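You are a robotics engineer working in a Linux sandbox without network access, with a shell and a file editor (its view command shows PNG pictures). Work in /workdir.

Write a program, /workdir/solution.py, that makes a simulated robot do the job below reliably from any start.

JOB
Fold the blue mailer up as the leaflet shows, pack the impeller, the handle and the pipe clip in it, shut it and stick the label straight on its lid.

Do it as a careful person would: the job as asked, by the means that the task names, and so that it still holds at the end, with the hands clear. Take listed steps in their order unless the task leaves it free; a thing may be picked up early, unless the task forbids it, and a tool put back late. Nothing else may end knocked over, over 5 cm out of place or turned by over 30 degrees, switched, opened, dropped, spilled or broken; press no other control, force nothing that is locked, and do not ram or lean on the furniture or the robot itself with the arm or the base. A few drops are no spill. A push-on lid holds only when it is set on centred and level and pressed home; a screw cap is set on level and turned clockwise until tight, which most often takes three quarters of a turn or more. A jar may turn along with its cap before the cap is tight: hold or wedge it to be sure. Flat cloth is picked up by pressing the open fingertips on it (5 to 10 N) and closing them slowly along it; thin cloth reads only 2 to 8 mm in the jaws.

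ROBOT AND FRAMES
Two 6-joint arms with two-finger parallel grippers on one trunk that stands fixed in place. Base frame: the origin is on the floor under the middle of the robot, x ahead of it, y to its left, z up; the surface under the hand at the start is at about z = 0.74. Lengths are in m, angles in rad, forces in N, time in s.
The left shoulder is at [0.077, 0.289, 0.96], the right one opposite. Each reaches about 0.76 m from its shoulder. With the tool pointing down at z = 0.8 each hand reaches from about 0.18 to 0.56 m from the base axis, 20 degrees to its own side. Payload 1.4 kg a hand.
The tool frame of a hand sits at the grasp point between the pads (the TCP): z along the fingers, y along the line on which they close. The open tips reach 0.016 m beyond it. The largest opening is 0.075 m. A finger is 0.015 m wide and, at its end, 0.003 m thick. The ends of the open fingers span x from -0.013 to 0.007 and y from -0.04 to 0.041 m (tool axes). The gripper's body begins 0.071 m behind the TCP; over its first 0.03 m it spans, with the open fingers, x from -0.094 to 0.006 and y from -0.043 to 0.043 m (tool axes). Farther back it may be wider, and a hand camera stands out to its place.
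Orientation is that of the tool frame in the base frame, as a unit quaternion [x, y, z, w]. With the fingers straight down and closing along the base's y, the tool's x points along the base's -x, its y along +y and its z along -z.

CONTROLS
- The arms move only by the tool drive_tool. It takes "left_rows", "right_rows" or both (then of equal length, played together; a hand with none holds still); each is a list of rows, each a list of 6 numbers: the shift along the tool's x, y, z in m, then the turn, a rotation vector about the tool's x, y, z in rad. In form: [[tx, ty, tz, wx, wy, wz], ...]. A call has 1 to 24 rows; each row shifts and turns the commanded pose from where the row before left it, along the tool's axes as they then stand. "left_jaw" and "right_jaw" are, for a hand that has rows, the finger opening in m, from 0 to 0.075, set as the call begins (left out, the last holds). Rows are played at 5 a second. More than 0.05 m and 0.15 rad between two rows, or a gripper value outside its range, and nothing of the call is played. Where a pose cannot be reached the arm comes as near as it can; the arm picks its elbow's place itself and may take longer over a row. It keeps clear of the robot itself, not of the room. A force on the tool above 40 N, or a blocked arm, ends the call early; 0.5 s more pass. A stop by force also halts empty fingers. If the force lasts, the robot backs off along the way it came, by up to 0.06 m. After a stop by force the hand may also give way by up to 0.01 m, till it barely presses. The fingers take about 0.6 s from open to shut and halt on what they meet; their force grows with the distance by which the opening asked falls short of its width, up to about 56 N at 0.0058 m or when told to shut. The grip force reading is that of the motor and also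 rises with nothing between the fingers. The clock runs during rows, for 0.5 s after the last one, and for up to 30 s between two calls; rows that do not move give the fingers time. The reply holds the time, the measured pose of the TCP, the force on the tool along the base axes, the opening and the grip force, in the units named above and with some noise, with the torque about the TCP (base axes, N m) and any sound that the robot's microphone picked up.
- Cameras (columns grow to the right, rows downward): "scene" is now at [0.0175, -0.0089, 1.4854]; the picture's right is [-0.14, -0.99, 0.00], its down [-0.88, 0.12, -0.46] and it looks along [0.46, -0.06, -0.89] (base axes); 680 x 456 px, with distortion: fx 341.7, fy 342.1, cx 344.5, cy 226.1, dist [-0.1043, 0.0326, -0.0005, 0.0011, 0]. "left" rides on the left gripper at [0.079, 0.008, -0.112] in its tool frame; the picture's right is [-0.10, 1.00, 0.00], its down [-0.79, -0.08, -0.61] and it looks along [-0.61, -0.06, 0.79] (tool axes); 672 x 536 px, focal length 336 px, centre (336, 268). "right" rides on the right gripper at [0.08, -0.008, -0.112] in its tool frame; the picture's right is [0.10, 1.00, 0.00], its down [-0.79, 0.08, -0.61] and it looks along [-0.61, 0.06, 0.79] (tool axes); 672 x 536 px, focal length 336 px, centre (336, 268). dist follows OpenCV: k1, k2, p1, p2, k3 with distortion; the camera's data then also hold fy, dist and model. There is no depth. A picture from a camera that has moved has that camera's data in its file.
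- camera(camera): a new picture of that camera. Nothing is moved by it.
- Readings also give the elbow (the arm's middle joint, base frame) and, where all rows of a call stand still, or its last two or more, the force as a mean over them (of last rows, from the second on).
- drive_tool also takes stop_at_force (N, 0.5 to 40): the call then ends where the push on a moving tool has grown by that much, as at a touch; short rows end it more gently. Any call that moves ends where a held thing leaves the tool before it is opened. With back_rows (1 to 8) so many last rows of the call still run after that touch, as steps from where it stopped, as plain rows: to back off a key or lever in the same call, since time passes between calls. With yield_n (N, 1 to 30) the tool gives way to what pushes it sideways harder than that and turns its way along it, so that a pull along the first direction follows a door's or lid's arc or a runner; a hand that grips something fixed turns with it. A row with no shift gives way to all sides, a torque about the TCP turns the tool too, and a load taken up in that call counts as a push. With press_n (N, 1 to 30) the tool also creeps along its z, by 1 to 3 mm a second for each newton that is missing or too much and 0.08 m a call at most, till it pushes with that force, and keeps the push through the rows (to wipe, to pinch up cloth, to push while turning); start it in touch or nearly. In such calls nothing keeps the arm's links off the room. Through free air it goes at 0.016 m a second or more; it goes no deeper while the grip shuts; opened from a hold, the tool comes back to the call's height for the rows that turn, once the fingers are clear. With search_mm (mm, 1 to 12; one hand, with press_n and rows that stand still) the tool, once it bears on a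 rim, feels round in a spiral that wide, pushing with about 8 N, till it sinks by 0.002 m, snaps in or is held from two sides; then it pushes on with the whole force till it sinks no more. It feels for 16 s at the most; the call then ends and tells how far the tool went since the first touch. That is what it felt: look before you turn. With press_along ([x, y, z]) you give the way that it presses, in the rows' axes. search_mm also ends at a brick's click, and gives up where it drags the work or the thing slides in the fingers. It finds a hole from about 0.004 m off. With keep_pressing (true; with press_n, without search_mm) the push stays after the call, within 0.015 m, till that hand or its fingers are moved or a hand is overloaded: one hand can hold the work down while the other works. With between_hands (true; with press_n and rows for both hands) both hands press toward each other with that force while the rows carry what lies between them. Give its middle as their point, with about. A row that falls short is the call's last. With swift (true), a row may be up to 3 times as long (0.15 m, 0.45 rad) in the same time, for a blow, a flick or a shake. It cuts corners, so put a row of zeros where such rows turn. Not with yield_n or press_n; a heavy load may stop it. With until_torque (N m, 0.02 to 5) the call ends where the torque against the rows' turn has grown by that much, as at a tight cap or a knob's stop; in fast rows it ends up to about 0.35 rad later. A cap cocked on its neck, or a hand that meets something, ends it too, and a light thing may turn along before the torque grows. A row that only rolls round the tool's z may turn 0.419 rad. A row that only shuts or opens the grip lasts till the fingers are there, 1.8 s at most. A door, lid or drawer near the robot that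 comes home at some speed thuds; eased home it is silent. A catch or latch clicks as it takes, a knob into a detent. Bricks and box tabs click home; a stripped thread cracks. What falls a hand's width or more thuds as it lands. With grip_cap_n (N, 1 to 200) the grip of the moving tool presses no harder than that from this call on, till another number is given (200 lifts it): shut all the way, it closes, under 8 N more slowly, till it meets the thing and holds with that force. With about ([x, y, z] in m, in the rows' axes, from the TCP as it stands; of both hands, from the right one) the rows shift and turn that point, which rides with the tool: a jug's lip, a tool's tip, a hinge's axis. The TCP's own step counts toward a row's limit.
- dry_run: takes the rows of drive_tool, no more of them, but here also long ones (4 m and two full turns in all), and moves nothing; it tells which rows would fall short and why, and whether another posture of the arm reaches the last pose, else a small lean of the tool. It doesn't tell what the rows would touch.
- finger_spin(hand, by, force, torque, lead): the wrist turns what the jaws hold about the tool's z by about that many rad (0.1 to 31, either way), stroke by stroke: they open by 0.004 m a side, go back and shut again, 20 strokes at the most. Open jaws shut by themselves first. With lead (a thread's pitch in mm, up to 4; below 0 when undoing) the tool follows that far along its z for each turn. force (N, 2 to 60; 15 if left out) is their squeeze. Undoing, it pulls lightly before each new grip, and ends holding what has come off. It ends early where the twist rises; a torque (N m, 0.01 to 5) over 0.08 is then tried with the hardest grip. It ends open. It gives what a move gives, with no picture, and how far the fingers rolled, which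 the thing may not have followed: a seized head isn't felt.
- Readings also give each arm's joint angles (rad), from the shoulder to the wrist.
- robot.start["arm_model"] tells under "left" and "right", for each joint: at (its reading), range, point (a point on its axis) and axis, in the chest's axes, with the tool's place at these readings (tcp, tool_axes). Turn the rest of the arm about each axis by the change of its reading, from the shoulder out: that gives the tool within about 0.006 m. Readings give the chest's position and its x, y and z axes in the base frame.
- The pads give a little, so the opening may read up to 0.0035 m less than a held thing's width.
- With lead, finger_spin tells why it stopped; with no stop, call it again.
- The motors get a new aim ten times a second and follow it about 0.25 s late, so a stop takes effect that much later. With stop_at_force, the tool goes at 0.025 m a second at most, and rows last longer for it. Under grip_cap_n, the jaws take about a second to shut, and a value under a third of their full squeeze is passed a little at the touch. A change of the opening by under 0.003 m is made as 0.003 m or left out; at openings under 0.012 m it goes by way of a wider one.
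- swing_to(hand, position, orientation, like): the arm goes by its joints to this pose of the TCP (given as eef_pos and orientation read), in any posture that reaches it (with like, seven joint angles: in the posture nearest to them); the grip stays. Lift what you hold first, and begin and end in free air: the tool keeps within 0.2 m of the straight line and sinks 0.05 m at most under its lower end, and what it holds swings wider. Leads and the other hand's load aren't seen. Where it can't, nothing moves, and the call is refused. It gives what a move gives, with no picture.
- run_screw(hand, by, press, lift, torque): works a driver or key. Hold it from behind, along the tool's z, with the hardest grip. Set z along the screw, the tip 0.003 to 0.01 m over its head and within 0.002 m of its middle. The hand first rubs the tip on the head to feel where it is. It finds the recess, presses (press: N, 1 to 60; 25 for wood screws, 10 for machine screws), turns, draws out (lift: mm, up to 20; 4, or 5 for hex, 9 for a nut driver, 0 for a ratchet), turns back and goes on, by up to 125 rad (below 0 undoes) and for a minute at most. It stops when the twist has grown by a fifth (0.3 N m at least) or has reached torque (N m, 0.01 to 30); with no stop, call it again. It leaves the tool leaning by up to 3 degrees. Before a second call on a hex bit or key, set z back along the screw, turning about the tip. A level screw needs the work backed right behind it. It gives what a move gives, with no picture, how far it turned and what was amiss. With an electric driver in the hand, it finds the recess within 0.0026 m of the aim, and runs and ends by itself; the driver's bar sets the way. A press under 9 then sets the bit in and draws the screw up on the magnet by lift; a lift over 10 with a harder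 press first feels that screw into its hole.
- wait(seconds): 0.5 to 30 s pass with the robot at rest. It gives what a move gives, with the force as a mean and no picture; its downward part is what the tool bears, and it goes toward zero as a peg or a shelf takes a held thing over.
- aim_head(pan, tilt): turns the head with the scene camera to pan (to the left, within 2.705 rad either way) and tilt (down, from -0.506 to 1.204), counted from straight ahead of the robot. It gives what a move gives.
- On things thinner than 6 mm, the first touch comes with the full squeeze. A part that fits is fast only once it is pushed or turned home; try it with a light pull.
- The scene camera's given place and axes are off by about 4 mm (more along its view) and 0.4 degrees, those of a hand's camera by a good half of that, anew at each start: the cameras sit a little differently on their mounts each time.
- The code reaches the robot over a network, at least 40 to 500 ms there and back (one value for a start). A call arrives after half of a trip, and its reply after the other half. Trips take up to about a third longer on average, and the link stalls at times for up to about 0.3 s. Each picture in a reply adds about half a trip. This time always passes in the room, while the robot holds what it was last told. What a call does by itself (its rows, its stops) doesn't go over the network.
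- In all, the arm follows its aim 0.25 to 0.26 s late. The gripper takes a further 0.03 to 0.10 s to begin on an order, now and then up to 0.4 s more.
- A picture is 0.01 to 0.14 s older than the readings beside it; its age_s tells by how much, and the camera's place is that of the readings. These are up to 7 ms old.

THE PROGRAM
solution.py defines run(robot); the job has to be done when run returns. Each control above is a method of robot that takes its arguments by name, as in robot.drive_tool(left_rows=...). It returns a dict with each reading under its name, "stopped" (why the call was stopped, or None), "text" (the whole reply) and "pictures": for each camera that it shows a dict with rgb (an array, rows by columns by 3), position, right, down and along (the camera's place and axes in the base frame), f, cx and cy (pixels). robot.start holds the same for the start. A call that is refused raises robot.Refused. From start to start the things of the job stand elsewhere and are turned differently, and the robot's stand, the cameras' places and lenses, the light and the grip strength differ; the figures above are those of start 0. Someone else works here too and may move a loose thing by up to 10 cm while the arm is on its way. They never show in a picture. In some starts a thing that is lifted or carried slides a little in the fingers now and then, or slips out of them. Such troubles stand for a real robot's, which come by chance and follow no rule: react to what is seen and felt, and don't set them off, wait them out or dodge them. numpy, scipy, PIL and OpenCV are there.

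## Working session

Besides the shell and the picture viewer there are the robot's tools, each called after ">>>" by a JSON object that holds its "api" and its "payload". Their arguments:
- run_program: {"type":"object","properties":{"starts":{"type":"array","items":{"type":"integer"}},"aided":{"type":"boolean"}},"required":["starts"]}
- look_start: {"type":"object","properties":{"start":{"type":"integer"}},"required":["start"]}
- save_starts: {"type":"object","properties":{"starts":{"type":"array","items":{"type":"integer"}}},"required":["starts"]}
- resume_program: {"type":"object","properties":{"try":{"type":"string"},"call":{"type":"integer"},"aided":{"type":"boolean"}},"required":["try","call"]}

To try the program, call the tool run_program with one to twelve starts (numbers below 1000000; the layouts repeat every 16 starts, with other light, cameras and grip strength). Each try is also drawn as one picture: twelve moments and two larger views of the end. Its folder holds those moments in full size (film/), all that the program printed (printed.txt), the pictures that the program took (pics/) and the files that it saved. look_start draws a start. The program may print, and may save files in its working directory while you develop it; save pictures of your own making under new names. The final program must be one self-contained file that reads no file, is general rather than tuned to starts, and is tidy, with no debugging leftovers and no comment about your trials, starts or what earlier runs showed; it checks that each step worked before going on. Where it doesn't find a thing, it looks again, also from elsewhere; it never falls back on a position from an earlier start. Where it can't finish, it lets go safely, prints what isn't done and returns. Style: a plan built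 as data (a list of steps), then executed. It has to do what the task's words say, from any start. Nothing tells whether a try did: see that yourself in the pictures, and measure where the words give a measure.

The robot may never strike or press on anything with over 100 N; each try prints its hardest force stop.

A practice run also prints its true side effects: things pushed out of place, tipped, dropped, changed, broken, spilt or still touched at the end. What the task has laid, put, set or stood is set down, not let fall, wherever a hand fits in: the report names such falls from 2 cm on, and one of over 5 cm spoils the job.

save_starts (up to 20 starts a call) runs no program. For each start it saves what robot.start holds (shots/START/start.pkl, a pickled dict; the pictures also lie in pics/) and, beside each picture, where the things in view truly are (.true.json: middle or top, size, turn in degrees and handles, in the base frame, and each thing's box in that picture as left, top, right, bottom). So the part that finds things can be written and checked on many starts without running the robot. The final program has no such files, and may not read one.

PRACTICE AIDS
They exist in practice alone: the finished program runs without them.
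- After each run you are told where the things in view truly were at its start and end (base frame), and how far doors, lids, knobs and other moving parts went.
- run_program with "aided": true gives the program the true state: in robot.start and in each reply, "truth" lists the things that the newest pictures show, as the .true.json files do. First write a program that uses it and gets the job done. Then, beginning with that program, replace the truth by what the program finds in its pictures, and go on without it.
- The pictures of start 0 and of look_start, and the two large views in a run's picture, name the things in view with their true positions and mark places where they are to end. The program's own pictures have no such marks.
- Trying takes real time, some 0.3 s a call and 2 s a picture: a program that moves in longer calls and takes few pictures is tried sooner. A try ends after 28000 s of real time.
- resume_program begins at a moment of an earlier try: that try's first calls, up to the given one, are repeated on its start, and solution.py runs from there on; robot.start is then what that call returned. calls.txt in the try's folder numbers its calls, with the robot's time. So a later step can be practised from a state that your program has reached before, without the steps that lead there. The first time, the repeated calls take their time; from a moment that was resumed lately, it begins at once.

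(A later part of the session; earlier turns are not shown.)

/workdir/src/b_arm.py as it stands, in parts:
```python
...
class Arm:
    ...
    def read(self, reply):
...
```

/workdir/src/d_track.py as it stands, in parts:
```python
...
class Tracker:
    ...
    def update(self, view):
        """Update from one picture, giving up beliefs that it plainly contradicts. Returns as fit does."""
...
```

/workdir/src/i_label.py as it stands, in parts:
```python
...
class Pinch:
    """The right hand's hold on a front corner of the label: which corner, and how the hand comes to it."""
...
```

```bash
cd /workdir/src && cat g_shove.py h_shut.py i_label.py x/com.py x/l3.py x/x7.py z_dev.py mk.py
```

```text
# ---------------------------------------------------------------- sliding the mailer

HUB = np.array([49, 0, 0]) * MM
NEAREST, FARTHEST = 0.18, 0.63


def to_feeder(rig, points, target=None):
    local = carry(inverse(rig.label.pose), points) - ((OVERHANG + 60) * MM, 0, -0.05)
    return np.linalg.norm(np.maximum(np.abs(local) - (0.06, 0.06, 0.05), 0), axis=1)


def route(rig, goal):
    """The mailer's frames on its way to the goal, clear of the robot, the leaflet and the feeder."""
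    start, poses = rig.mailer.frame, np.array(list(rig.mailer.poses.values()))[RIM_PANEL[::3]]
    rim = carry(inverse(start), np.einsum("nij,nj->ni", poses[:, :3, :3], RIM[::3]) + poses[:, :3, 3])
    far = max(FARTHEST, *(carry(frame, rim)[:, 0].max() for frame in (start, goal)))
    near = min(NEAREST, *(carry(frame, rim)[:, 0].min() for frame in (start, goal)))
    gap = min(0.015, *(to_feeder(rig, carry(frame, rim)).min() - MM for frame in (start, goal)))
    frames = [start]
    for frame in between(start @ pose(HUB), goal @ pose(HUB), 0.03, 12 * DEG):
        frame = frame @ pose(-HUB)
        ahead = carry(frame, rim)[:, 0]
        frame[0, 3] += max(near - ahead.min(), min(0, far - ahead.max()))
        while to_feeder(rig, carry(frame, rim)).min() < gap:
            frame[1, 3] += 0.005
        frames.append(frame)
    return frames


def plan_stroke(rig, frames, spots):
    """The hand, and its pose on the mailer, that can take the mailer farthest through the frames."""
    best = (1, 0, None, None)
    for hand, spot, heading, lean in product(HANDS, spots, (0, 30, -30, 60, 90, -60, 120), (15, 0, 30)):
        grip = inverse(frames[0]) @ pose(carry(frames[0], np.multiply(spot, MM)), aim(hand, heading, lean))
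        room = rig.room(hand, [frame @ grip for frame in frames], 75, partial(to_feeder, rig),
                        lambda points, target: rig.mailer.distance(points, target @ inverse(grip)) - 0.004)
        n = int((room > 0.004).sum())
        if n > 1 and (n, room[n - 1]) > best[:2] and rig.room(hand, [raised(frames[0] @ grip, 90)], 75)[0] > 0:
            best = (n, room[n - 1], hand, grip)
            if n == len(frames) and room[-1] > 0.009:
                break
    if best[2] is None:
        raise Trouble("neither hand reaches the mailer")
    return best[2], best[3], frames[:best[0]]


def off_by(rig, goal):
    change = inverse(goal) @ rig.mailer.frame
    return np.linalg.norm(change[:2, 3]) / MM, abs(turn_of(change)[2]) / DEG


def shove(rig, x, y, yaw, spots, force=13):
    """Press both open fingertips on the mailer, at one of the spots, and slide it to a place on the table."""
    goal = pose((x, y, TABLE), about("z", yaw))
    for _ in range(6):
        if np.all(np.less(off_by(rig, goal), (10, 3))):
            return
        hand, grip, frames = plan_stroke(rig, route(rig, goal), spots)
        arm = rig.arms[hand]
        rig.show(f"stroke {hand} {grip[:3,3]*1e3} {grip[:3,2]*10} {len(frames)}")
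        rig.travel(hand, raised(frames[0] @ grip, 90), jaw=75)
        rig.look(hand)
        rig.move(hand, raised(rig.mailer.frame @ grip, 9), step=15, settle=1)
        rig.move(hand, rig.mailer.frame @ grip, step=3, force=-4 * UP)
        bear_down(rig, hand, force)
        rig.mailer.ride(hand)
        grip[:2, 3] = rig.where(hand)[:2] * MM
        path = [frame @ grip for frame in frames]
        for _ in range(3):
            ways = np.diff([place[:3, 3] for place in path], axis=0)
            drags = 0.3 * force * ways / (np.linalg.norm(ways, axis=1)[:, None] + 0.004)
            rig.move(hand, path[1:], step=12, swing=5, force=drags - force * UP)
            rig.mailer.shaken(6, 4)
            rig.look("scene")
            rig.show("  slid", hand)
            if np.all(np.less(off_by(rig, frames[-1]), (6, 2))):
                break
            change = frames[-1] @ inverse(rig.mailer.frame)
            path = [arm.goal, pose((change @ arm.tip - arm.tip)[:3, 3]) @ pose(arm.goal[:3, 3], (change @ arm.goal)[:3, :3])]
            if rig.room(hand, path, 75)[-1] < 0:
                break
        rig.mailer.ride(None)
        rig.move(hand, pose(arm.tip[:3, 3], arm.goal[:3, :3]), force=-3 * UP)
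        let_go(rig, hand, 90)
        park(rig, hand)
        rig.look("scene")
        rig.show("shoved")
    if np.any(np.greater(off_by(rig, goal), (15, 5))):
        raise Trouble("the mailer doesn't slide to its place")
# ---------------------------------------------------------------- shutting

def grip_wall(rig, hand):
    """Hold the box by the front end of a side wall."""
    def place(up):
        return rig.spot(hand, -25 - up / 4, 85, 49 + up, 0, 42)

    arm = rig.arms[hand]
    rig.move(hand, [beside(rig, hand, place(90), 0, 40, 0), place(50)], jaw=36, settle=1)
    rig.look(hand)
    rig.move(hand, [place(30), place(0)], step=10, settle=2)
    rig.move(hand, place(0), jaw=7, rest=5)
    rig.show("wall gripped", hand)
    if arm.jaw < 8 * MM or arm.squeeze < 10:
        raise Trouble(f"the {hand} hand has missed the side wall")
    bear_down(rig, hand, 6)
    rig.mailer.shaken(2, 1)
    rig.look(hand)
    rig.mailer.ride(hand)


def fold_tuck(rig, hand):
    """Swing the tuck flap level in a pinch, then push it on toward the lid with the upper finger."""
    s = SIGN[hand]
    grip = pose(np.array([270, s * 48, 0]) * MM, about("y", 90) @ aim(hand, 90, 55))

    def place(tuck, lid, back=0):
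        return rig.mailer.posed("tuck", tuck, lid) @ grip @ pose((0, 0, -back * MM))

    def now(back):
        return place(rig.mailer.angle("tuck"), rig.mailer.angle("lid"), back)

    rig.move(hand, [now(110), now(55)], jaw=40, settle=1)
    rig.look(hand)
    rig.move(hand, now(0), step=10, settle=1)
    rig.move(hand, now(0), jaw=0, rest=5)
    rig.move(hand, [place(a, -a / 20) for a in range(10, 93, 9)], force=-UP, swing=5)
    rig.call("camera", camera=hand); rig.show("level", hand)
    rig.mailer.expect("lid", 0, 4)
    arc = Arc(rig, hand, "tuck", 272, s * 48, 3, (inverse(rig.mailer.frame) @ rig.arms[hand].goal)[:3, :3])
    arc.bias = -UP * 20 * MM
    rig.move(hand, arc.place(100), jaw=40, step=6, force=arc.push(100))
    rig.call("camera", camera=hand); rig.show("open", hand)
    reached = arc.follow(100, 120, stride=16)
    rig.wait(3)
    arc.back_to(reached, 55)
    rig.move(hand, arc.place(55) @ pose((0, 0, -0.07)))
    rig.move(hand, rig.spot(hand, 0, 170, 200, 45, 20, 20))
    rig.mailer.expect("lid", 0, 6)
    rig.measure("tuck", settles(reached), 20, 115, hand, "scene")


def fold_wing(rig, hand):
    """Swing a lid wing under the tuck flap, until it rests square to the lid."""
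    def attitude(b):
        return np.interp(b, [30, 110], [0, -25]), np.interp(b, [30, 110], [14, 0]), 66

    arc = Arc(rig, hand, hand + " wing", 184, SIGN[hand] * 119, 6, attitude)
    top, kept = 154, rig.mailer.angle(arc.name)
    for _ in range(3):
        start = min(60, kept - 18)
        rig.move(hand, [beside(rig, hand, arc.place(start), 0, out, up) for out, up in ((70, 40), (48, 12))], jaw=0, settle=1)
        rig.look(hand)
        rig.move(hand, arc.place(start), step=10, settle=1)
        reached = arc.follow(start, top)
        rig.wait(6)
        arc.back_to(reached, 65)
        rig.move(hand, [arc.place(50, 30), rig.spot(hand, -10, 125, 215, 90, 5, -15)])
        rig.mailer.shaken(2, 1)
        rig.mailer.expect("lid", rig.mailer.angle("lid"), 5)
        kept = rig.measure(arc.name, settles(reached), -12, 110, hand, "scene")
        if kept is None:
            kept = settles(reached)
        if kept > 88.5:
            return
        top = min(168, reached + (92 - kept) / 0.8)
    raise Trouble(f"the {arc.name} springs back to {kept:.0f} degrees")


def roof(rig, hand, lid, tuck, reach, pitch):
    """The fingertips' places, one reach mm down the tuck flap and the other behind the lid."""
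    near = carry(rig.mailer.posed("tuck", tuck, lid), np.array([234.3 + reach, 0, -1.5]) * MM)
    across, face = rig.along(cos(pitch), 0, sin(pitch)), rig.mailer.posed("lid", lid)
    return near, near + across * ((face[:3, 3] - near) @ face[:3, 2] - 1.5 * MM) / (across @ face[:3, 2])


def shut_lid(rig, hand):
    """With a finger on the lid and one on the tuck flap, lead the flap in behind the front wall."""
    arm, shift = rig.arms[hand], np.zeros(3)

    def place(tip, pitch, beside):
        return pose(tip + rig.along(cos(pitch), 0, sin(pitch)) * beside * MM,
                    rig.mailer.frame[:3, :3] @ aim(hand, 90, 8, -pitch))

    def lead(target, jaw, force):
        rig.move(hand, pose(shift) @ target, step=5, swing=4, jaw=jaw, force=-force * UP)
        shift[:] = np.clip(shift + 0.6 * (target - arm.tip)[:3, 3], -0.012, 0.012)

    def start():
        return place(roof(rig, hand, rig.mailer.angle("lid"), rig.mailer.angle("tuck"), 42, 0)[0], 0, 29)

    rig.move(hand, [beside(rig, hand, start(), 0, 60, 50), raised(start(), 35)], jaw=56, settle=1)
    rig.look(hand)
    rig.move(hand, raised(start(), 8), settle=1)
    for lid, tuck, reach, pitch in ((6, 70, 42, 0), (14, 85, 43, 0), (22, 98, 43, 0), (30, 110, 43, 0), (40, 118, 43, 8),
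                                    (50, 120, 43, 16), (58, 119, 41, 22), (66, 116, 36, 27)):
        near, far = roof(rig, hand, lid, tuck, reach, pitch)
        jaw = 56 if tuck < 95 else np.linalg.norm(far - near) / MM
        lead(place(near, pitch, jaw / 2), jaw, 2)
        rig.call("camera", camera=hand); rig.show(f"roof {lid} {tuck} {jaw:.0f} {shift*1e3}", hand)
    spot = carry(inverse(rig.mailer.posed("lid", lid)), far)
    for lid, pitch, wider in ((71, 10, 0), (77, 5, 14), (84, 5, 22), (91, 5, 22), (94, 5, 22)):
        lead(place(carry(rig.mailer.posed("lid", lid), spot), pitch, -(jaw + wider) / 2), jaw + wider, 3)
        rig.call("camera", camera=hand); rig.show(f"down {lid} {shift*1e3}", hand)
    rig.wait(8)
    rig.move(hand, [raised(arm.tip, 20), raised(arm.tip, 90)], step=8)
    rig.mailer.expect("tuck", 90, 4)
    rig.measure("lid", 86, 20, 95, hand, "scene")


# ---------------------------------------------------------------- the label

LIP = 30.3
LID_TOP = 68.5
LABEL_HOME = pose(np.array([-LABEL_LONG / 2, -20, LID_TOP]) * MM)


class Pinch:
    """The right hand's hold on a front corner of the label: which corner, and how the hand comes to it."""

    def __init__(self, corner, skew, flip, rise):
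        self.corner, self.rise = corner, rise
        self.reach = min(18, 24 * cos(rise))
        self.jaw = min(75, 2 * (self.reach * sin(rise) + 8) / cos(rise))
        self.on_lip = pose((-self.reach * MM, corner * 42 * MM, 0), about("z", skew) @ about("y", 90) @ about("z", 90 * flip))

    def place(self, label, rise, back=0):
        """The fingertips' pose with the label's lip bent up by rise degrees."""
        return label @ pose((LIP * MM, 0, 0), about("y", rise)) @ self.on_lip @ pose((0, 0, -back * MM))

    def peel(self, label):
        """The way that prises the corner up and draws the label off sideways."""
        hinge = np.array([0, self.corner * 30 * MM, 0])
        return [self.place(label @ pose(np.array([0, -self.corner * inward, up]) * MM)
                           @ pivot(hinge, (self.corner * roll * DEG, 0, 0)), self.rise)
                for inward, up, roll in ((0, 2, 20), (6, 20, 20), (15, 45, 10), (20, 80, 0))]

    def lay(self, home, slope, rise, up=0):
        """The fingertips' pose with the label's far edge at its place, and the label sloping up from it."""
        far = np.array([LABEL_LONG * MM, 0, 0])
        return self.place(raised(home, up) @ pivot(far, (0, slope * DEG, 0)), rise - slope)


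def plan_pinch(rig, home):
    """The pinch, and the lip's rise on the lid, that leave the right arm most room at both ends."""
    label, options = rig.label.pose, []
    for corner, skew, flip in product((1, -1), (0, -15, 15, -30, 30, -45), (-1, 1)):
        ends = [[], []]
        for rise in (30, 45, 60):
            pinch = Pinch(corner, skew, flip, rise)
            path = [pinch.place(label, rise, 25), pinch.place(label, rise), *pinch.peel(label)]
            room = rig.room("right", path, pinch.jaw, partial(to_feeder, rig))[-1]
            ends[0].append((min(room, 0.012) - rise * 1e-4, rise, pinch))
            path = [pinch.lay(home, rise, rise, 40), pinch.lay(home, 0, rise), pinch.place(home, rise, 40)]
            ends[1].append((min(rig.room("right", path, 14)[-1], 0.012) - rise * 1e-4, rise))
        (first, _, pinch), (second, rise) = max(ends[0]), max(ends[1])
        options.append((min(first, second) - abs(skew) * 5e-5 - 0.001 * (corner < 0), len(options), pinch, rise))
    room, _, pinch, rise = max(options)
    if room < -0.012:
        raise Trouble("the right hand can't reach the label")
    rig.show(f"pinch {room*1e3:.1f} corner {pinch.corner} rise {pinch.rise} {rise} z {pinch.on_lip[:3,2]*10} x {pinch.on_lip[:3,0]*10}")
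    return pinch, rise


def see_label(rig, hand):
    """The label's pose as the hand's camera sees it."""
    view, outline = rig.picture(hand), oblong(0, LABEL_LONG, LABEL_WIDE / 2)
    found, share = fit_sheet(view, rig.label.pose, outline, (12, 12, 10, 3, 3, 4))
    rig.show(f"  label {share:.2f} {(inverse(rig.label.pose)@found)[:3,3]*1e3} {turn_of(inverse(rig.label.pose)@found)/DEG}")
    if share < 0.55:
        raise Trouble("the label isn't where it was")
    rig.label.pose = found
    return found


def take_label(rig):
    """Pinch a corner of the label's lip and peel the label off its feeder."""
    hand, arm = "right", rig.arms["right"]
    pinch, rig.lay_rise = plan_pinch(rig, rig.mailer.frame @ LABEL_HOME)
    rig.pinch, label = pinch, rig.label.pose
    rig.travel(hand, pinch.peel(label)[-1], jaw=pinch.jaw)
    label = see_label(rig, hand)
    rig.move(hand, [raised(pinch.place(label, pinch.rise, 25), 25), pinch.place(label, pinch.rise, 25)], step=12, settle=1)
    label = see_label(rig, hand)
    rig.move(hand, pinch.place(label, pinch.rise), step=6, settle=2)
    rig.call("camera", camera=hand)
    rig.move(hand, arm.goal, jaw=0, rest=6)
    path = pinch.peel(label)
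    for target, pull in zip(path, (3, 3, 1, 0)):
        rig.move(hand, target, step=4, swing=4, force=pull * UP, loaded=True)
        rig.call("camera", camera=hand); rig.show(f"peel {(arm.tip-target)[:3,3]*1e3} {rig.lab()}", hand)


def stick_label(rig):
    """Lay the label on the lid, hold it there and draw the glued finger out from under it."""
    hand, other, arm, pinch, rise = "right", "left", rig.arms["right"], rig.pinch, rig.lay_rise

    def lay(slope, up):
        return pinch.lay(rig.mailer.frame @ LABEL_HOME, slope, rise, up)

    rig.travel(hand, lay(rise + 12, 45), loaded=True)
    rig.look(hand)
    rig.move(hand, lay(rise + 12, 8), step=10, settle=1, loaded=True)
    rig.call("camera", camera=hand); rig.show(f"over {rig.lab()}", hand)
    rig.move(hand, [lay(slope, 0) for slope in np.linspace(rise + 8, 14, 4)], step=5, settle=1, loaded=True)
    rig.look(hand); rig.show(f"near {rig.lab()}", hand)
    rig.move(hand, lay(10, 0), step=3, settle=2, loaded=True)
    rig.move(hand, lay(0, -1), step=3, force=-UP, loaded=True)
    rig.call("camera", camera=hand); rig.show(f"laid {rig.lab()}", hand)
    rig.mailer.shaken(2, 1)
    hold(rig, other, 22, -20 + pinch.corner * 30, (95, 25, 0), 12, LID_TOP)
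    rig.move(hand, pose(arm.tip[:3, 3], arm.goal[:3, :3]), jaw=12, rest=4)
    rig.call("camera", camera=hand); rig.show(f"open {rig.lab()}", hand)
    g = arm.goal
    for f in (2, 4, 6, 8, 11):
        rig.move(other, rig.arms[other].goal, force=-12 * UP + 0.6 * f * g[:3, 2] * (1, 1, 0))
        rig.move(hand, g, force=-f * g[:3, 2], rest=4)
        rig.call("camera", camera=hand); rig.show(f"pull {f} {rig.lab()}", hand, other)
        if np.linalg.norm((arm.tip - g)[:3, 3]) > 0.015:
            break
    rig.move(hand, g @ pose((0, 0, -0.04)), step=4)
    rig.call("camera", camera=hand); rig.show(f"out {rig.lab()}", hand)
def init(rig):
    rig.reseed(True)
    for h in HANDS: park(rig,h)
    rig.look('scene')
def both(rig,targets,forces,n,jaw=None):
    rig.play({h:rig.arms[h].commands(targets[h],[np.array(forces[h],float)]*len(targets[h])) for h in targets},2,{})
def slide(rig,x,y,yaw,pts=((0,125),(0,-125))):
    F0=rig.mailer.x[:3].copy(); F1=np.array([x,y,yaw*DEG]); P=dict(zip(HANDS,pts)); R={h:aim(h,75,12,0) for h in HANDS}
    def at(h,t,z=3):
        f=F0+(F1-F0)*t; return pose(carry(pose((*f[:2],TABLE),turn((0,0,f[2]))),np.array([*P[h],z])*MM),R[h])
    for h in HANDS:
        rig.move(h,[at(h,0,120),at(h,0,50)],jaw=0); rig.look(h); rig.move(h,at(h,0,10),settle=1); rig.move(h,at(h,0),step=3,force=(0,0,-8))
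    n=int(max(np.linalg.norm((at(h,1)-at(h,0))[:3,3]) for h in HANDS)/0.008)+2
    pull={h:np.r_[3*(at(h,1)-at(h,0))[:2,3]/np.linalg.norm((at(h,1)-at(h,0))[:2,3]),-8] for h in HANDS}
    start={h:(rig.arms[h].tip-at(h,0))[:3,3]*(1,1,0) for h in HANDS}; rig.show('start',*HANDS)
    both(rig,{h:[pose(start[h])@at(h,t) for t in np.linspace(0,1,n)[1:]] for h in HANDS},pull,n); rig.show('slid',*HANDS)
    shift=dict(start)
    for _ in range(1):
        err={h:((at(h,1)-rig.arms[h].tip)[:3,3]+start[h])*(1,1,0) for h in HANDS}; shift={h:shift[h]+err[h] for h in HANDS}
        both(rig,{h:[pose(shift[h])@at(h,1)] for h in HANDS},pull,1); rig.show(f'slid',*HANDS)
    rig.mailer.x[:3]=F0+0.85*(F1-F0); rig.mailer.shaken(12,3)
    both(rig,{h:[rig.arms[h].tip] for h in HANDS},{h:(0,0,-3) for h in HANDS},1)
    both(rig,{h:[pose((0,0,z))@rig.arms[h].goal for z in(0.005,0.015,0.04,0.07,0.11,0.15)] for h in HANDS},{h:(0,0,0) for h in HANDS},1)
    for h in HANDS: park(rig,h)
    rig.look('scene'); rig.show('placed')
def pre(rig):
    for h in HANDS: park(rig,h)
    for n in ('lid','tuck','left wing','right wing'): rig.mailer.expect(n,91,0.5)
    v=rig.picture('scene'); rig.mailer.update(v)
    t=rig.truth['label']; L=pose(t['centre'],about('z',t['yaw']+90))@pose((-0.0455,0,0))
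    if not rig.label.search(v,(0.42,-0.35),(0.28,0.3)): rig.label.pose=L
    print('label',rig.label.score,(inverse(L)@rig.label.pose)[:3,3]*1e3,turn_of(inverse(L)@rig.label.pose)/DEG)
DEV=[(stop,)]*40+[(pre,),(shove,0.42,0.0,30,[(0,0,LID_TOP)],9),(take_label,),(stick_label,),(stop,)]
def fix(rig):
    for n in ('front','back'): rig.mailer.expect(n,88.5,1)
    for h in HANDS:
        a=rig.arms[h]; rig.rebase(h); print((a.sent-a.q)*1e3); park(rig,h); print((a.sent-a.q)*1e3,a.way)
    rig.mailer.shaken(6,2); lk(rig)
def lk(rig): rig.look('scene'); rig.show('scene')
def away(rig,h): park(rig,h)
DEV=[(stop,)]*29+[(fix,),(grip_wall,'left'),(fold_tuck,'right'),(fold_wing,'right'),(let_wall_go,'left'),(grip_wall,'right'),(fold_wing,'left'),(let_wall_go,'right'),(away,'right'),(shut_lid,'left'),(away,'left'),(lk,),(stop,)]
# ---- dev harness
import pickle, traceback, zlib, base64, time
np.set_printoptions(precision=1, suppress=True, linewidth=200)
TN={'front wall':'front','back wall':'back','lid':'lid','tuck flap':'tuck'}
for _s in HANDS: TN.update({f'{_s} outer wall':f'{_s} outer',f'{_s} wall top':f'{_s} top',f'{_s} inner wall':f'{_s} inner',f'{_s} front ear':f'{_s} front ear',f'{_s} back ear':f'{_s} back ear',f'{_s} lid wing':f'{_s} wing'})
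def short(n): return ''.join(w[0] for w in n.split()) if ' ' in n else n
class DevRig(Rig):
    seed=False; clicks=0
    def __init__(s,robot):
        super().__init__(robot); s.truth={}; s.n=0; s.t=0; s.fresh={}; s.note(robot.start)
    def note(s,r):
        s.t=r.get('t',s.t)
        if r.get('truth'): s.fresh={}
        for t in r.get('truth',[]):
            s.truth[t['name']]=t
            if t['name'][12:] in TN and 'now' in t: s.fresh[TN[t['name'][12:]]]=t['now']
        x=[l for l in r['text'].split('\n') if l and not l.startswith(('left_','right_','chest','head','t:','taken')) and 'joints allow' not in l]
        if x or r['stopped']: print('  !!',s.n,str(x)[:170])
    def call(s,control,**a):
        r=super().call(control,**a); s.n+=1; s.note(r)
        if control=='camera': s.pic=r['pictures'][a['camera']]
        return r
    def state(rig): return dict(arms={h:rig.arms[h].__dict__ for h in HANDS},mailer={n:v for n,v in rig.mailer.__dict__.items() if n!='arms'},rig={n:v for n,v in rig.__dict__.items() if n not in('robot','pic','arms','mailer')})
    def reseed(s,pos=False):
        m=s.truth['blue mailer']; k=s.mailer
        d=np.r_[m['centre'][:2],(m['yaw']+90)*DEG]-k.x[:3]
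        if pos or np.abs(d[:2]).max()>0.012 or abs(d[2])>3*DEG: k.x[:3]+=d; k.shaken(4,1.5)
        for n,a in s.fresh.items(): k.expect(n,a,1.5)
    def picture(s,c):
        if s.seed: s.reseed()
        v=super().picture(c); s.view=None
        pickle.dump((c,s.pic,s.state(),s.fresh),open(f'look{s.n:03d}.pkl','wb'))
        return v
    def look(s,c):
        t0=s.arms[c].tip if c in HANDS else None; f0=s.mailer.frame
        i,ok=super().look(c)
        if t0 is not None and (ok.sum()<0.75*len(i) or np.linalg.norm(((inverse(s.mailer.frame)@s.arms[c].tip)-(inverse(f0)@t0))[:3,3])>0.005): print(f'  look{s.n} {c} {ok.sum()}/{len(i)} d',((inverse(s.mailer.frame)@s.arms[c].tip)-(inverse(f0)@t0))[:3,3]*1000)
        return i,ok
    def measure(s,name,likely,*a):
        r=super().measure(name,likely,*a); s.show(f"  measure {name} likely {likely:.0f} -> {'None' if r is None else '%.1f+-%.1f'%(r,s.mailer.doubt(name))} true {s.fresh.get(name,'?')}"); return r
    def show(s,tag,*hs):
        o=f'{tag} #{s.n} '
        for h in hs: o+=f"{h[0]}:{s.where(h)} F{np.round(s.arms[h].force@s.mailer.frame[:3,:3]).astype(int)} j{s.arms[h].jaw*1000:.1f}/{getattr(s.arms[h],'squeeze',0):.0f} "
        m=s.truth.get('blue mailer')
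        b=m and (round(m['centre'][0]*500),round(m['centre'][1]*500),m['yaw'],m['tilt'],*np.round(s.mailer.x[:2]*300))
        if m and b!=s.__dict__.get('lastbox'): s.lastbox=b; o+=f"box({m['centre'][0]*1000:.0f},{m['centre'][1]*1000:.0f},{m['yaw']+90:.0f}{',t%d'%m['tilt'] if m['tilt'] else ''}) "+f"e({s.mailer.x[0]*1e3-m['centre'][0]*1e3:.0f},{s.mailer.x[1]*1e3-m['centre'][1]*1e3:.0f},{s.mailer.x[2]/DEG-m['yaw']-90:.0f}) "
        said=s.__dict__.setdefault('said',{}); new={n:a for n,a in sorted(s.fresh.items()) if abs(a-said.get(n,0))>1.5}; said.update(new)
        o+=' '.join(f'{short(n)}={a:.0f}' for n,a in new.items())
        print(o)
def restore(st,robot=None):
    rig=DevRig.__new__(DevRig); rig.robot=robot
    rig.arms={h:Arm.__new__(Arm) for h in HANDS}; rig.mailer=Tracker.__new__(Tracker)
    for h in HANDS: rig.arms[h].__dict__.update(st['arms'][h]); rig.arms[h].limits[2,0]=STRAIGHT_ELBOW
    rig.mailer.holder=None; rig.mailer.__dict__.update(st['mailer'],arms=rig.arms); rig.parts,rig.label=make_parts(),make_label(); rig.__dict__.update(st['rig'])
    rig.mailer.seen_at={h:v if type(v) is tuple else (v,rig.arms[h].load) for h,v in rig.mailer.seen_at.items()}; return rig
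def run(robot):
    k0=0
    if RESUME:
        k0,st=pickle.loads(zlib.decompress(base64.b64decode(RESUME))); rig=restore(st,robot)
    else: rig=DevRig(robot)
    if type(robot).__name__=='Mock': robot.attach(rig)
    try:
        for k,(f,*a) in list(enumerate(DEV))[k0:]:
            print('==',k,f.__name__,*a,f'@{rig.n} t={rig.t}',*[f'{h[0]}-res {(m.sent-m.q-m.load)*1e3}' for h,m in rig.arms.items() if np.abs(m.sent-m.q-m.load).max()>0.042])
            rig.stage=k; pickle.dump((k,rig.state()),open(f'ck{k}.pkl','wb'))
            if f is stop: break
            f(rig,*a)
    except Exception as e: print('EXC',repr(e),[(f.name,f.lineno) for f in traceback.extract_tb(e.__traceback__)][1:])
def stop(rig): pass
def _lab(s):
    t=s.truth['label']; m=s.truth['blue mailer']; p=carry(inverse(pose((*m['centre'][:2],TABLE),about('z',m['yaw']+90))),np.array(t['centre']))*1e3
    return f"L{p.round()} yaw{t['yaw']-m['yaw']:.0f} t{t['tilt']} z{t.get('foot_top_z')} f{s.truth.get('label feeder',{}).get('centre')}"
DevRig.lab=_lab
#!/usr/bin/env python3
"mk.py exp.py [run stage]: build a dev solution, optionally resuming at a stage of an earlier run"
import sys,glob,zlib,base64,pickle,os,py_compile
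os.chdir('/workdir/src'); s=''.join(open(f).read() for f in sorted(glob.glob('[a-y]_*.py')))+open('z_dev.py').read()+open('x/com.py').read()+open(sys.argv[1]).read()
r='None'
if len(sys.argv)>2:
    d=glob.glob(f'../runs/{int(sys.argv[2]):03d}_*')[0]; b=open(f'{d}/ck{sys.argv[3]}.pkl','rb').read(); r=repr(base64.b64encode(zlib.compress(b)))
    print('resume',os.path.basename(d),pickle.loads(b)[1]['rig']['n'])
open('../solution.py','w').write(s+f'\nRESUME={r}\n'); py_compile.compile('../solution.py',doraise=True)
```

>>> {"api": "resume_program", "payload": {"try": "078_start11", "call": 509, "aided": true}}

```text
start 11: the program ran to its end; ended at 1058 s after 0 calls; force stops 0; side effects: none; picture: runs/086_start11/film.png
truly, at the start (base frame, m): blue mailer middle [0.256, 0.042, 0.741], turned -98.0 degrees; impeller middle [0.341, 0.363, 0.748], turned -130.0 degrees; blue mailer inside top [0.26, 0.042, 0.743], turned -98.0 degrees; handle middle [0.527, 0.298, 0.748], turned 97.0 degrees; pipe clip middle [0.423, 0.427, 0.748], turned 170.0 degrees; label middle [0.232, -0.3, 0.815], turned -119.0 degrees; label feeder middle [0.264, -0.319, 0.777], turned -119.0 degrees; blue mailer right lid wing middle [0.419, -0.084, 0.741], turned to 0.0 degrees (shut 90.0, open 0.0); blue mailer right inner wall middle [0.228, -0.152, 0.741], turned to 0.0 degrees (shut 90.0, open 0.0); blue mailer right back ear middle [0.329, -0.079, 0.741], turned to 0.0 degrees (shut 90.0, open 0.0); blue mailer right wall top middle [0.234, -0.116, 0.741], turned to 0.0 degrees (shut 90.0, open 0.0); blue mailer right outer wall middle [0.239, -0.079, 0.741], turned to -0.0 degrees (shut 90.0, open 0.0); blue mailer lid middle [0.434, 0.017, 0.741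], turned to -0.0 degrees (shut 90.0, open 0.0); blue mailer tuck flap middle [0.518, 0.006, 0.741], turned to -0.0 degrees (shut 90.0, open 0.0); blue mailer back wall middle [0.346, 0.03, 0.741], turned to -0.0 degrees (shut 90.0, open 0.0); blue mailer left inner wall middle [0.283, 0.237, 0.741], turned to 0.0 degrees (shut 90.0, open 0.0)
truly, at the end (base frame, m): impeller middle [0.341, 0.363, 0.748], turned -130.0 degrees; handle middle [0.532, 0.299, 0.748], turned 96.0 degrees; pipe clip middle [0.423, 0.427, 0.748], turned 170.0 degrees; label middle [0.232, -0.3, 0.815], turned -119.0 degrees; label feeder middle [0.264, -0.319, 0.777], turned -119.0 degrees; blue mailer left wall top middle [0.404, 0.149, 0.81], turned to 89.3 degrees (shut 90.0, open 0.0); blue mailer left front ear middle [0.372, 0.148, 0.774], turned to 89.5 degrees (shut 90.0, open 0.0); blue mailer left outer wall middle [0.404, 0.152, 0.776], turned to 89.6 degrees (shut 90.0, open 0.0); blue mailer left lid wing middle [0.406, 0.141, 0.782], turned to 89.1 degrees (shut 90.0, open 0.0); blue mailer left inner wall middle [0.404, 0.145, 0.776], turned to 90.1 degrees (shut 90.0, open 0.0); blue mailer lid middle [0.405, 0.063, 0.807], turned to 91.3 degrees (shut 90.0, open 0.0); blue mailer front wall middle [0.348, 0.063, 0.775], turned to 89.3 degrees (shut 90.0, open 0.0); blue mailer tuck flap middle [0.351, 0.063, 0.774], turned to 88.3 degrees (shut 90.0, open 0.0); blue mailer back wall middle [0.461, 0.064, 0.776], turned to 91.1 degrees (shut 90.0, open 0.0); blue mailer right wall top middle [0.406, -0.022, 0.809], turned to 92.9 degrees (shut 90.0, open 0.0); blue mailer right outer wall middle [0.406, -0.025, 0.776], turned to 89.6 degrees (shut 90.0, open 0.0)
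truly, parts that move: blue mailer right lid wing turns from 90 (shut) to 0 (open) degrees: 0 at the start, 0 to 157.4 on the way, 94 at the end; blue mailer right inner wall turns from 90 (shut) to 0 (open) degrees: 0 at the start, 0 to 86.4 on the way, 86.4 at the end; blue mailer right back ear turns from 90 (shut) to 0 (open) degrees: 0 at the start, 0 to 0 on the way, 0 at the end; blue mailer right wall top turns from 90 (shut) to 0 (open) degrees: 0 at the start, 0 to 94.1 on the way, 92.9 at the end; blue mailer right outer wall turns from 90 (shut) to 0 (open) degrees: -0 at the start, -0 to 90.3 on the way, 89.6 at the end; blue mailer lid turns from 90 (shut) to 0 (open) degrees: -0 at the start, -4.5 to 91.3 on the way, 91.3 at the end; blue mailer tuck flap turns from 90 (shut) to 0 (open) degrees: -0 at the start, -0 to 119 on the way, 88.3 at the end; blue mailer back wall turns from 90 (shut) to 0 (open) degrees: -0 at the start, -0 to 91.1 on the way, 91.1 at the end
== 40 pre @509 t=1058.2
EXC PicklingError("Can't pickle <class '<run_path>.Thing'>: import of module '<run_path>' failed") []
```

```bash
cd /workdir/src && cat d_xfind.py mock.py
```

```text
# ---------------------------------------------------------------- searching

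class Chart:
    """A picture redrawn on a level plane. Rows run along x, columns along y."""

    def __init__(self, view, height, centre, reach, cell):
        self.view, self.height, self.cell = view, height, cell
        self.corner = np.subtract(centre[:2], reach)
        x, y = np.meshgrid(*[low + np.arange(2 * r / cell) * cell for low, r in
                             zip(self.corner, np.broadcast_to(reach, 2))], indexing="ij")
        self.places = np.dstack([x, y])
        points = np.c_[x.ravel(), y.ravel(), np.full(x.size, height)]
        self.pixels = view.project(points).reshape(*x.shape, 2).astype(np.float32)
        ahead = view.depth(points) > 0.6 * np.linalg.norm(points - view.eye, axis=1)
        self.seen = ahead.reshape(x.shape) & ~view.covered(self.pixels)

    def draw(self, image):
        return cv2.remap(image.astype(np.float32), self.pixels, None, cv2.INTER_LINEAR) * self.seen

    def stamp(self, shapes, radius):
        """Outlines (in metres about the middle), each with its value, as a small square map."""
        n = int(radius / self.cell)
        fine = np.zeros((3 * (2 * n + 1),) * 2, np.float32)
        for outline, value in shapes:
            cv2.fillPoly(fine, [np.round(3 * (outline[:, 1::-1] / self.cell + n) + 1).astype(np.int32)], value)
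        return cv2.GaussianBlur(cv2.resize(fine, (2 * n + 1,) * 2, interpolation=cv2.INTER_AREA), (0, 0), 0.6)

    def match(self, image, stamps):
        """The best fit of any of the stamps, which are given by their yaw: score (1 at best), x, y, yaw."""
        def spread(values, kernel):
            return cv2.filter2D(values.astype(np.float32), -1, kernel, borderType=cv2.BORDER_CONSTANT)

        evidence, best = self.draw(image), (-1, 0, 0, 0)
        for yaw, (stamp, window) in stamps.items():
            own = spread(0.25 + 0.75 * self.seen, stamp ** 2)
            scores = 2 * spread(evidence, stamp) / (spread(evidence ** 2, window) + np.maximum(own, 0.6 * (stamp ** 2).sum()))
            k = np.unravel_index(scores.argmax(), scores.shape)
            best = max(best, (scores[k], *self.places[k], yaw))
        return best


def ring(radius, start, end, centre=0.0):
    return [(radius * cos(a), centre + radius * sin(a)) for a in np.linspace(start, end, 24)]


def oblong(x0, x1, y):
    return [(x0, -y), (x1, -y), (x1, y), (x0, y)]


def coloured(low, high, view):
    """Where the picture has a strong colour with a hue between these degrees."""
    hue, saturation, value = cv2.split(cv2.cvtColor(view.rgb / 255, cv2.COLOR_RGB2HSV))
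    inside = np.minimum(hue - low, high - hue) / 4
    return np.clip(inside, 0, 1) * np.clip((saturation - 0.3) / 0.2, 0, 1) * (value > 0.1)


def lighter(view, size):
    """How much lighter than its surroundings each pixel is, as a ratio's logarithm."""
    grey = view.rgb.mean(2)
    small = cv2.resize(grey, None, fx=0.25, fy=0.25, interpolation=cv2.INTER_AREA)
    around = cv2.medianBlur(np.clip(small, 0, 255).astype(np.uint8), size)
    return np.log((grey + 8) / (cv2.resize(around, grey.shape[::-1]) + 8.0))


def white(view):
    colourless = view.rgb.min(2) > 0.72 * view.rgb.max(2)
    return np.clip((lighter(view, 35 if view.name in HANDS else 11) - 0.04) / 0.16, 0, 1) * colourless


def white_on_dark(view):
    return np.clip(lighter(view, 101 if view.name in HANDS else 45) / 0.3 + 0.3, -1, 1)


class Thing:
    """Something with a known outline (mm) at a known height, and where it was last seen."""

    def __init__(self, name, test, height, shapes, yaws=range(0, 360, 6), margin=7, least=0.55):
        self.name, self.test, self.height, self.yaws, self.margin, self.least = name, test, height, yaws, margin, least
        self.shapes = [(np.c_[outline, np.zeros(len(outline))] * MM, value) for outline, value in shapes]
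        self.radius = max(np.linalg.norm(outline, axis=1).max() for outline, _ in self.shapes)
        self.pose = None

    def search(self, view, centre, reach):
        """Look for it within reach of the centre. Returns whether it is there."""
        def stamps(yaws):
            made = {}
            for yaw in yaws:
                stamp = chart.stamp([(outline @ about("z", yaw).T, value) for outline, value in self.shapes],
                                    self.radius + (self.margin + 3) * MM)
                edge = np.ones((2 * int(self.margin * MM / chart.cell) + 1,) * 2, np.uint8)
                made[yaw] = stamp, cv2.dilate((np.abs(stamp) > 0.1).astype(np.float32), edge)
            return made

        evidence = self.test(view)
        chart = Chart(view, self.height, centre, np.add(reach, self.radius), 2.5 * MM)
        _, x, y, yaw = chart.match(evidence, stamps(self.yaws))
        chart = Chart(view, self.height, (x, y), self.radius + 0.02, MM)
        self.score, x, y, yaw = chart.match(evidence, stamps(yaw + np.arange(-6, 7, 1.5)))
        if self.score > self.least:
            self.pose = pose((x, y, self.height), about("z", yaw))
        return self.score > self.least


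def make_parts():
    bar = [(47.5, -15), (47.5, 4), (36.5, 15), (-36.5, 15), (-47.5, 4), (-47.5, -15),
           (-36.5, -15), (-36.5, -1), (-31, 4), (31, 4), (36.5, -1), (36.5, -15)]
    plate = [(-27, -20), (27, -20), (27, -12), (-27, -12)]
    clasp = ring(20.5, 118, 422, 2.5) + ring(15, 422, 118, 2.5)
    return {part.name: part for part in (
        Thing("handle", partial(coloured, 38, 68), TABLE + 9 * MM, [(bar, 1)]),
        Thing("impeller", partial(coloured, 4, 36), TABLE + 7 * MM, [(ring(26.5, 0, 360), 1)], yaws=[0]),
        Thing("pipe clip", white, TABLE + 15 * MM, [(plate, 1), (clasp, 1)]))}


LABEL_LONG, LABEL_WIDE, OVERHANG = 91, 100, 23
FEEDER = oblong(OVERHANG, OVERHANG + 119, 60)
FEEDER_TOP = TABLE + 75 * MM


def make_label():
    """The label on its feeder. Its origin is the middle of the edge that stands out."""
    shapes = [(FEEDER, -1), (oblong(0, LABEL_LONG, LABEL_WIDE / 2), 0.8)]
    return Thing("label", white_on_dark, FEEDER_TOP, shapes, range(-90, 91, 6), margin=0, least=0.6)


def fit_sheet(view, place, outline, sigma):
    """Fit the outline (mm) of a white sheet to a picture, from a guess of its pose with this doubt (mm, degrees).

    Returns the pose, and the share of the edge in view that matches."""
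    sheet = Panel("", None, None, None, outline)
    rim, out, grey = sheet.rim[:, :3], sheet.rim[:, 3:], view.rgb.min(2)
    cov = np.diag(np.square(np.multiply(sigma, [MM] * 3 + [DEG] * 3)))
    change, steps = np.zeros(6), np.arange(-40, 40.1, 0.5)

    def drawn(x, points):
        return view.project(carry(place @ pose(x[:3], turn(x[3:])), points))

    for k in range(10):
        pixels = drawn(change, rim)
        along = drawn(change, rim + np.cross(out, UP) * MM) - pixels
        normals = along[:, ::-1] * (1, -1) / np.linalg.norm(along, axis=1)[:, None]
        normals *= np.sign(((drawn(change, rim + out * MM) - pixels) * normals).sum(1))[:, None]
        jac = np.array([((drawn(change + 1e-4 * unit, rim) - pixels) * normals).sum(1) * 1e4 for unit in np.eye(6)]).T
        spread = np.hypot(1, np.sqrt(((jac @ cov) * jac).sum(1)) * 0.55 ** k)
        line = pixels[:, None] + normals[:, None] * steps[None, :, None]
        shade, covered = view.sample(grey, line), view.covered(line)
        paper = np.percentile(view.sample(grey, drawn(change, rim - out * 12 * MM)), 80)
        inside = np.min([np.roll(shade, n, 1) for n in (3, 6, 9)], 0)
        outside = np.max([np.roll(shade, -n, 1) for n in (3, 6, 9)], 0)
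        slope = np.roll(shade, 1, 1) - np.roll(shade, -1, 1)
        good = (inside > 0.72 * paper) & (outside < 0.9 * inside) & (np.abs(steps) < np.minimum(35, 3 * spread)[:, None])
        good &= ~np.roll(covered, 4, 1) & ~np.roll(covered, -4, 1)
        miss, ok = steps[np.where(good, slope, -1).argmax(1)], good.any(1)
        step = np.zeros(6)
        for _ in range(4):
            weight = ok / spread / (1 + ((miss - jac @ step) / spread) ** 2) ** 2
            step = np.linalg.solve(np.linalg.inv(cov) + jac.T @ (weight[:, None] * jac),
                                   jac.T @ (weight * miss) - np.linalg.solve(cov, change))
        change += step
    shown = ~view.covered(pixels)
    return place @ pose(change[:3], turn(change[3:])), (ok & (np.abs(miss) < 1.6)).sum() / max(shown.sum(), len(rim) / 2)
"kinematic stand-in for the robot: catches exceptions, unreachable poses and keep-clear hits. usage: mock.py start"
import sys,os,pickle,json,glob,io,contextlib
sys.path[:0]=['/workdir','/workdir/dev']; os.chdir('/workdir/dev'); import geo
os.makedirs('/tmp/mock',exist_ok=True); os.chdir('/tmp/mock')
import solution as S, numpy as np
import g2; os.chdir('/tmp/mock')
S.fit_sheet=lambda v,p,o,s:(p,1.0)
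S.Tracker.surprise=lambda t,v:(-1,0,0)
S.Tracker.find=lambda t,v,n,lo,hi:(t.expect(n,t.angle(n),0.5),99)[1]
class Mock:
    class Refused(Exception): pass
    def __init__(s,n):
        s.start=pickle.load(open(f'/workdir/shots/{n}/start.pkl','rb')); t={}
        for f in glob.glob(f'/workdir/shots/{n}/pics/*.true.json'):
            j=json.load(open(f)); t.update({x['name']:x for x in(j if isinstance(j,list) else j['things'])})
        s.start['truth']=list(t.values()); s.said=set()
        s.X={h:S.inverse(S.Arm(h,s.start).chain(S.Arm(h,s.start).q)[0])@S.View(h,s.start['pictures'][h]).told for h in S.HANDS}
    def attach(s,rig):
        s.rig=rig; rig.seed=False; s.q={h:a.q for h,a in rig.arms.items()}; s.jaw={h:a.jaw for h,a in rig.arms.items()}
        cm=S.Arm.commands
        def commands(arm,path,forces,*x):
            q=arm.wanted; out=cm(arm,path,forces,*x); o=rig.arms[S.OTHER[arm.hand]]; B=geo.full(o.hand,o.goal,o.wanted,o.jaw)
            for M,qc in list(zip(path,out))[::2]+[(path[-1],out[-1])]:
                C=geo.full(arm.hand,arm.chain(qc)[0]@S.TIP,qc,arm.jaw); Bc=geo.full(o.hand,o.chain(o.sent)[0]@S.TIP,o.sent,o.jaw)
                q=arm.solve(M,q); M0=M; M=arm.chain(q+arm.offset)[0]@S.TIP; bent=np.linalg.norm(S.turn_of(M0[:3,:3].T@M[:3,:3]))/S.DEG; A=geo.full(arm.hand,M,q,arm.jaw); l=geo.hand(arm.hand,arm.jaw)[1]; n=len(l)
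                fr=rig.mailer.poses; hc=g2.handclear(arm.hand,M,s.jaw[arm.hand] if s.nj is None else s.nj,fr); hc.pop('plate'); hc.pop('table'); hc.update({'L'+k:d.min() for k,d in g2.pd(fr,A[n:]).items()})
                for k,v,lim in(*[(k,v,0.003) for k,v in hc.items()],('cplate',geo.plate(C[:n,:3]).min(),0.010),('clink',(geo.plate(C[n:,:3])-C[n:,3]).min(),0.018),('carm',geo.armarm(C[::2],Bc[::2]),0.015),('plate',geo.plate(A[:n,:3]).min(),0.008),('arm',geo.armarm(A[::2],B[::2]),0.015),('table',A[:n][l>1,2].min()-0.74,0.008),('bent',-bent/1000,-0.001)):
                    if v<lim: s.warn(rig,arm.hand,k,v,M)
            return out
        S.Arm.commands=commands; mv=S.Rig.move
        def move(r,h,*a,**k):
            s.nj=k['jaw']/1000 if k.get('jaw') is not None else None; return mv(r,h,*a,**k)
        S.Rig.move=move
    nj=None; W={}
    def warn(s,rig,h,k,v,M):
        key=(rig.stage,h,k); p=S.carry(S.inverse(rig.mailer.frame),M[:3,3])*1e3; w=s.W.setdefault(key,[9,None,rig.n,rig.n]); w[3]=rig.n
        if v<w[0]: w[:2]=v,p
    def reply(s):
        r=dict(stopped=None,text='',t=0)
        for h,a in s.rig.arms.items():
            q=np.zeros(7); q[S.JOINTS]=s.q[h]; r.update({h+'_joint angles':q,h+'_eef_pos':a.chain(s.q[h])[0][:3,3],h+'_force':[0,0,0],h+'_gripper_width':0.009 if abs(s.jaw[h]-0.007)<1e-6 else s.jaw[h],h+'_grasp_force':33})
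        return r
    def drive_tool(s,**k):
        for h in S.HANDS:
            if h+'_rows' in k:
                R=np.array(k[h+'_rows']); assert len(R)<=24 and np.linalg.norm(R[:,:3],axis=1).max()<0.05 and np.linalg.norm(R[:,3:],axis=1).max()<0.15
                s.q[h]=s.rig.arms[h].wanted; s.jaw[h]=k.get(h+'_jaw',s.jaw[h])
        r=s.reply()
        if abs(k.get('left_jaw',0)-0.013)<1e-9 or abs(k.get('right_jaw',0)-0.013)<1e-9: r['text']='heard: click, click'
        return r
    def swing_to(s,**k): return s.reply()
    def wait(s,seconds): return s.reply()
    def aim_head(s,pan,tilt): return s.reply()
    def camera(s,camera):
        p=dict(s.start['pictures'][camera]); p['rgb']=p['rgb']*0+120
        if camera in S.HANDS:
            M=s.rig.arms[camera].chain(s.q[camera])[0]@s.X[camera]; p.update(position=M[:3,3],right=M[:3,0],down=M[:3,1],along=M[:3,2])
        return dict(stopped=None,text='',pictures={camera:p})
o=io.StringIO()
with contextlib.redirect_stdout(o): S.run(Mock(int(sys.argv[1])))
for l in o.getvalue().split('\n'):
    if l.startswith('EXC') or len(sys.argv)>2: print(l)
    elif l.startswith('=='):
        k=int(l.split()[1]); w=[f"{h[0]}:{n} {v[0]*1e3:.0f}@{v[2]}-{v[3]}({v[1][0]:.0f},{v[1][1]:.0f},{v[1][2]:.0f})" for (st,h,n),v in Mock.W.items() if st==k and(len(sys.argv)<2 or os.environ.get('ALL') or n in('cplate','clink','carm','plate','arm','bent','table','feeder'))]
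        print(l.split(' t=')[0][:50],*w)
```

```bash
cd /workdir/src && python3 - <<'E'
s=open('z_dev.py').read()
s=s.replace("""rig={n:v for n,v in rig.__dict__.items() if n not in('robot','pic','arms','mailer')})""","""things={t.name:t.pose for t in (*rig.parts.values(),rig.label)},pinch=getattr(rig,'pinch',None) and rig.pinch.__dict__,rig={n:v for n,v in rig.__dict__.items() if n not in('robot','pic','arms','mailer','parts','label','pinch')})""")
s=s.replace("""rig.__dict__.update(st['rig'])
""","""rig.__dict__.update(st['rig'])
    for t in (*rig.parts.values(),rig.label): t.pose=st.get('things',{}).get(t.name)
    if st.get('pinch'): rig.pinch=Pinch.__new__(Pinch); rig.pinch.__dict__.update(st['pinch'])
""")
open('z_dev.py','w').write(s)
E
./mk.py x/l3.py 78 40 && python3 mock.py 11
```

```text
resume 078_start11 509
== 40 pre @509
== 41 shove 0.42 0.0 30 [(0, 0, 68.5)] 9 @512
== 42 take_label @526
== 43 stick_label @541 r:carm 14@555-555(-24,22,76)
== 44 stop @574
```

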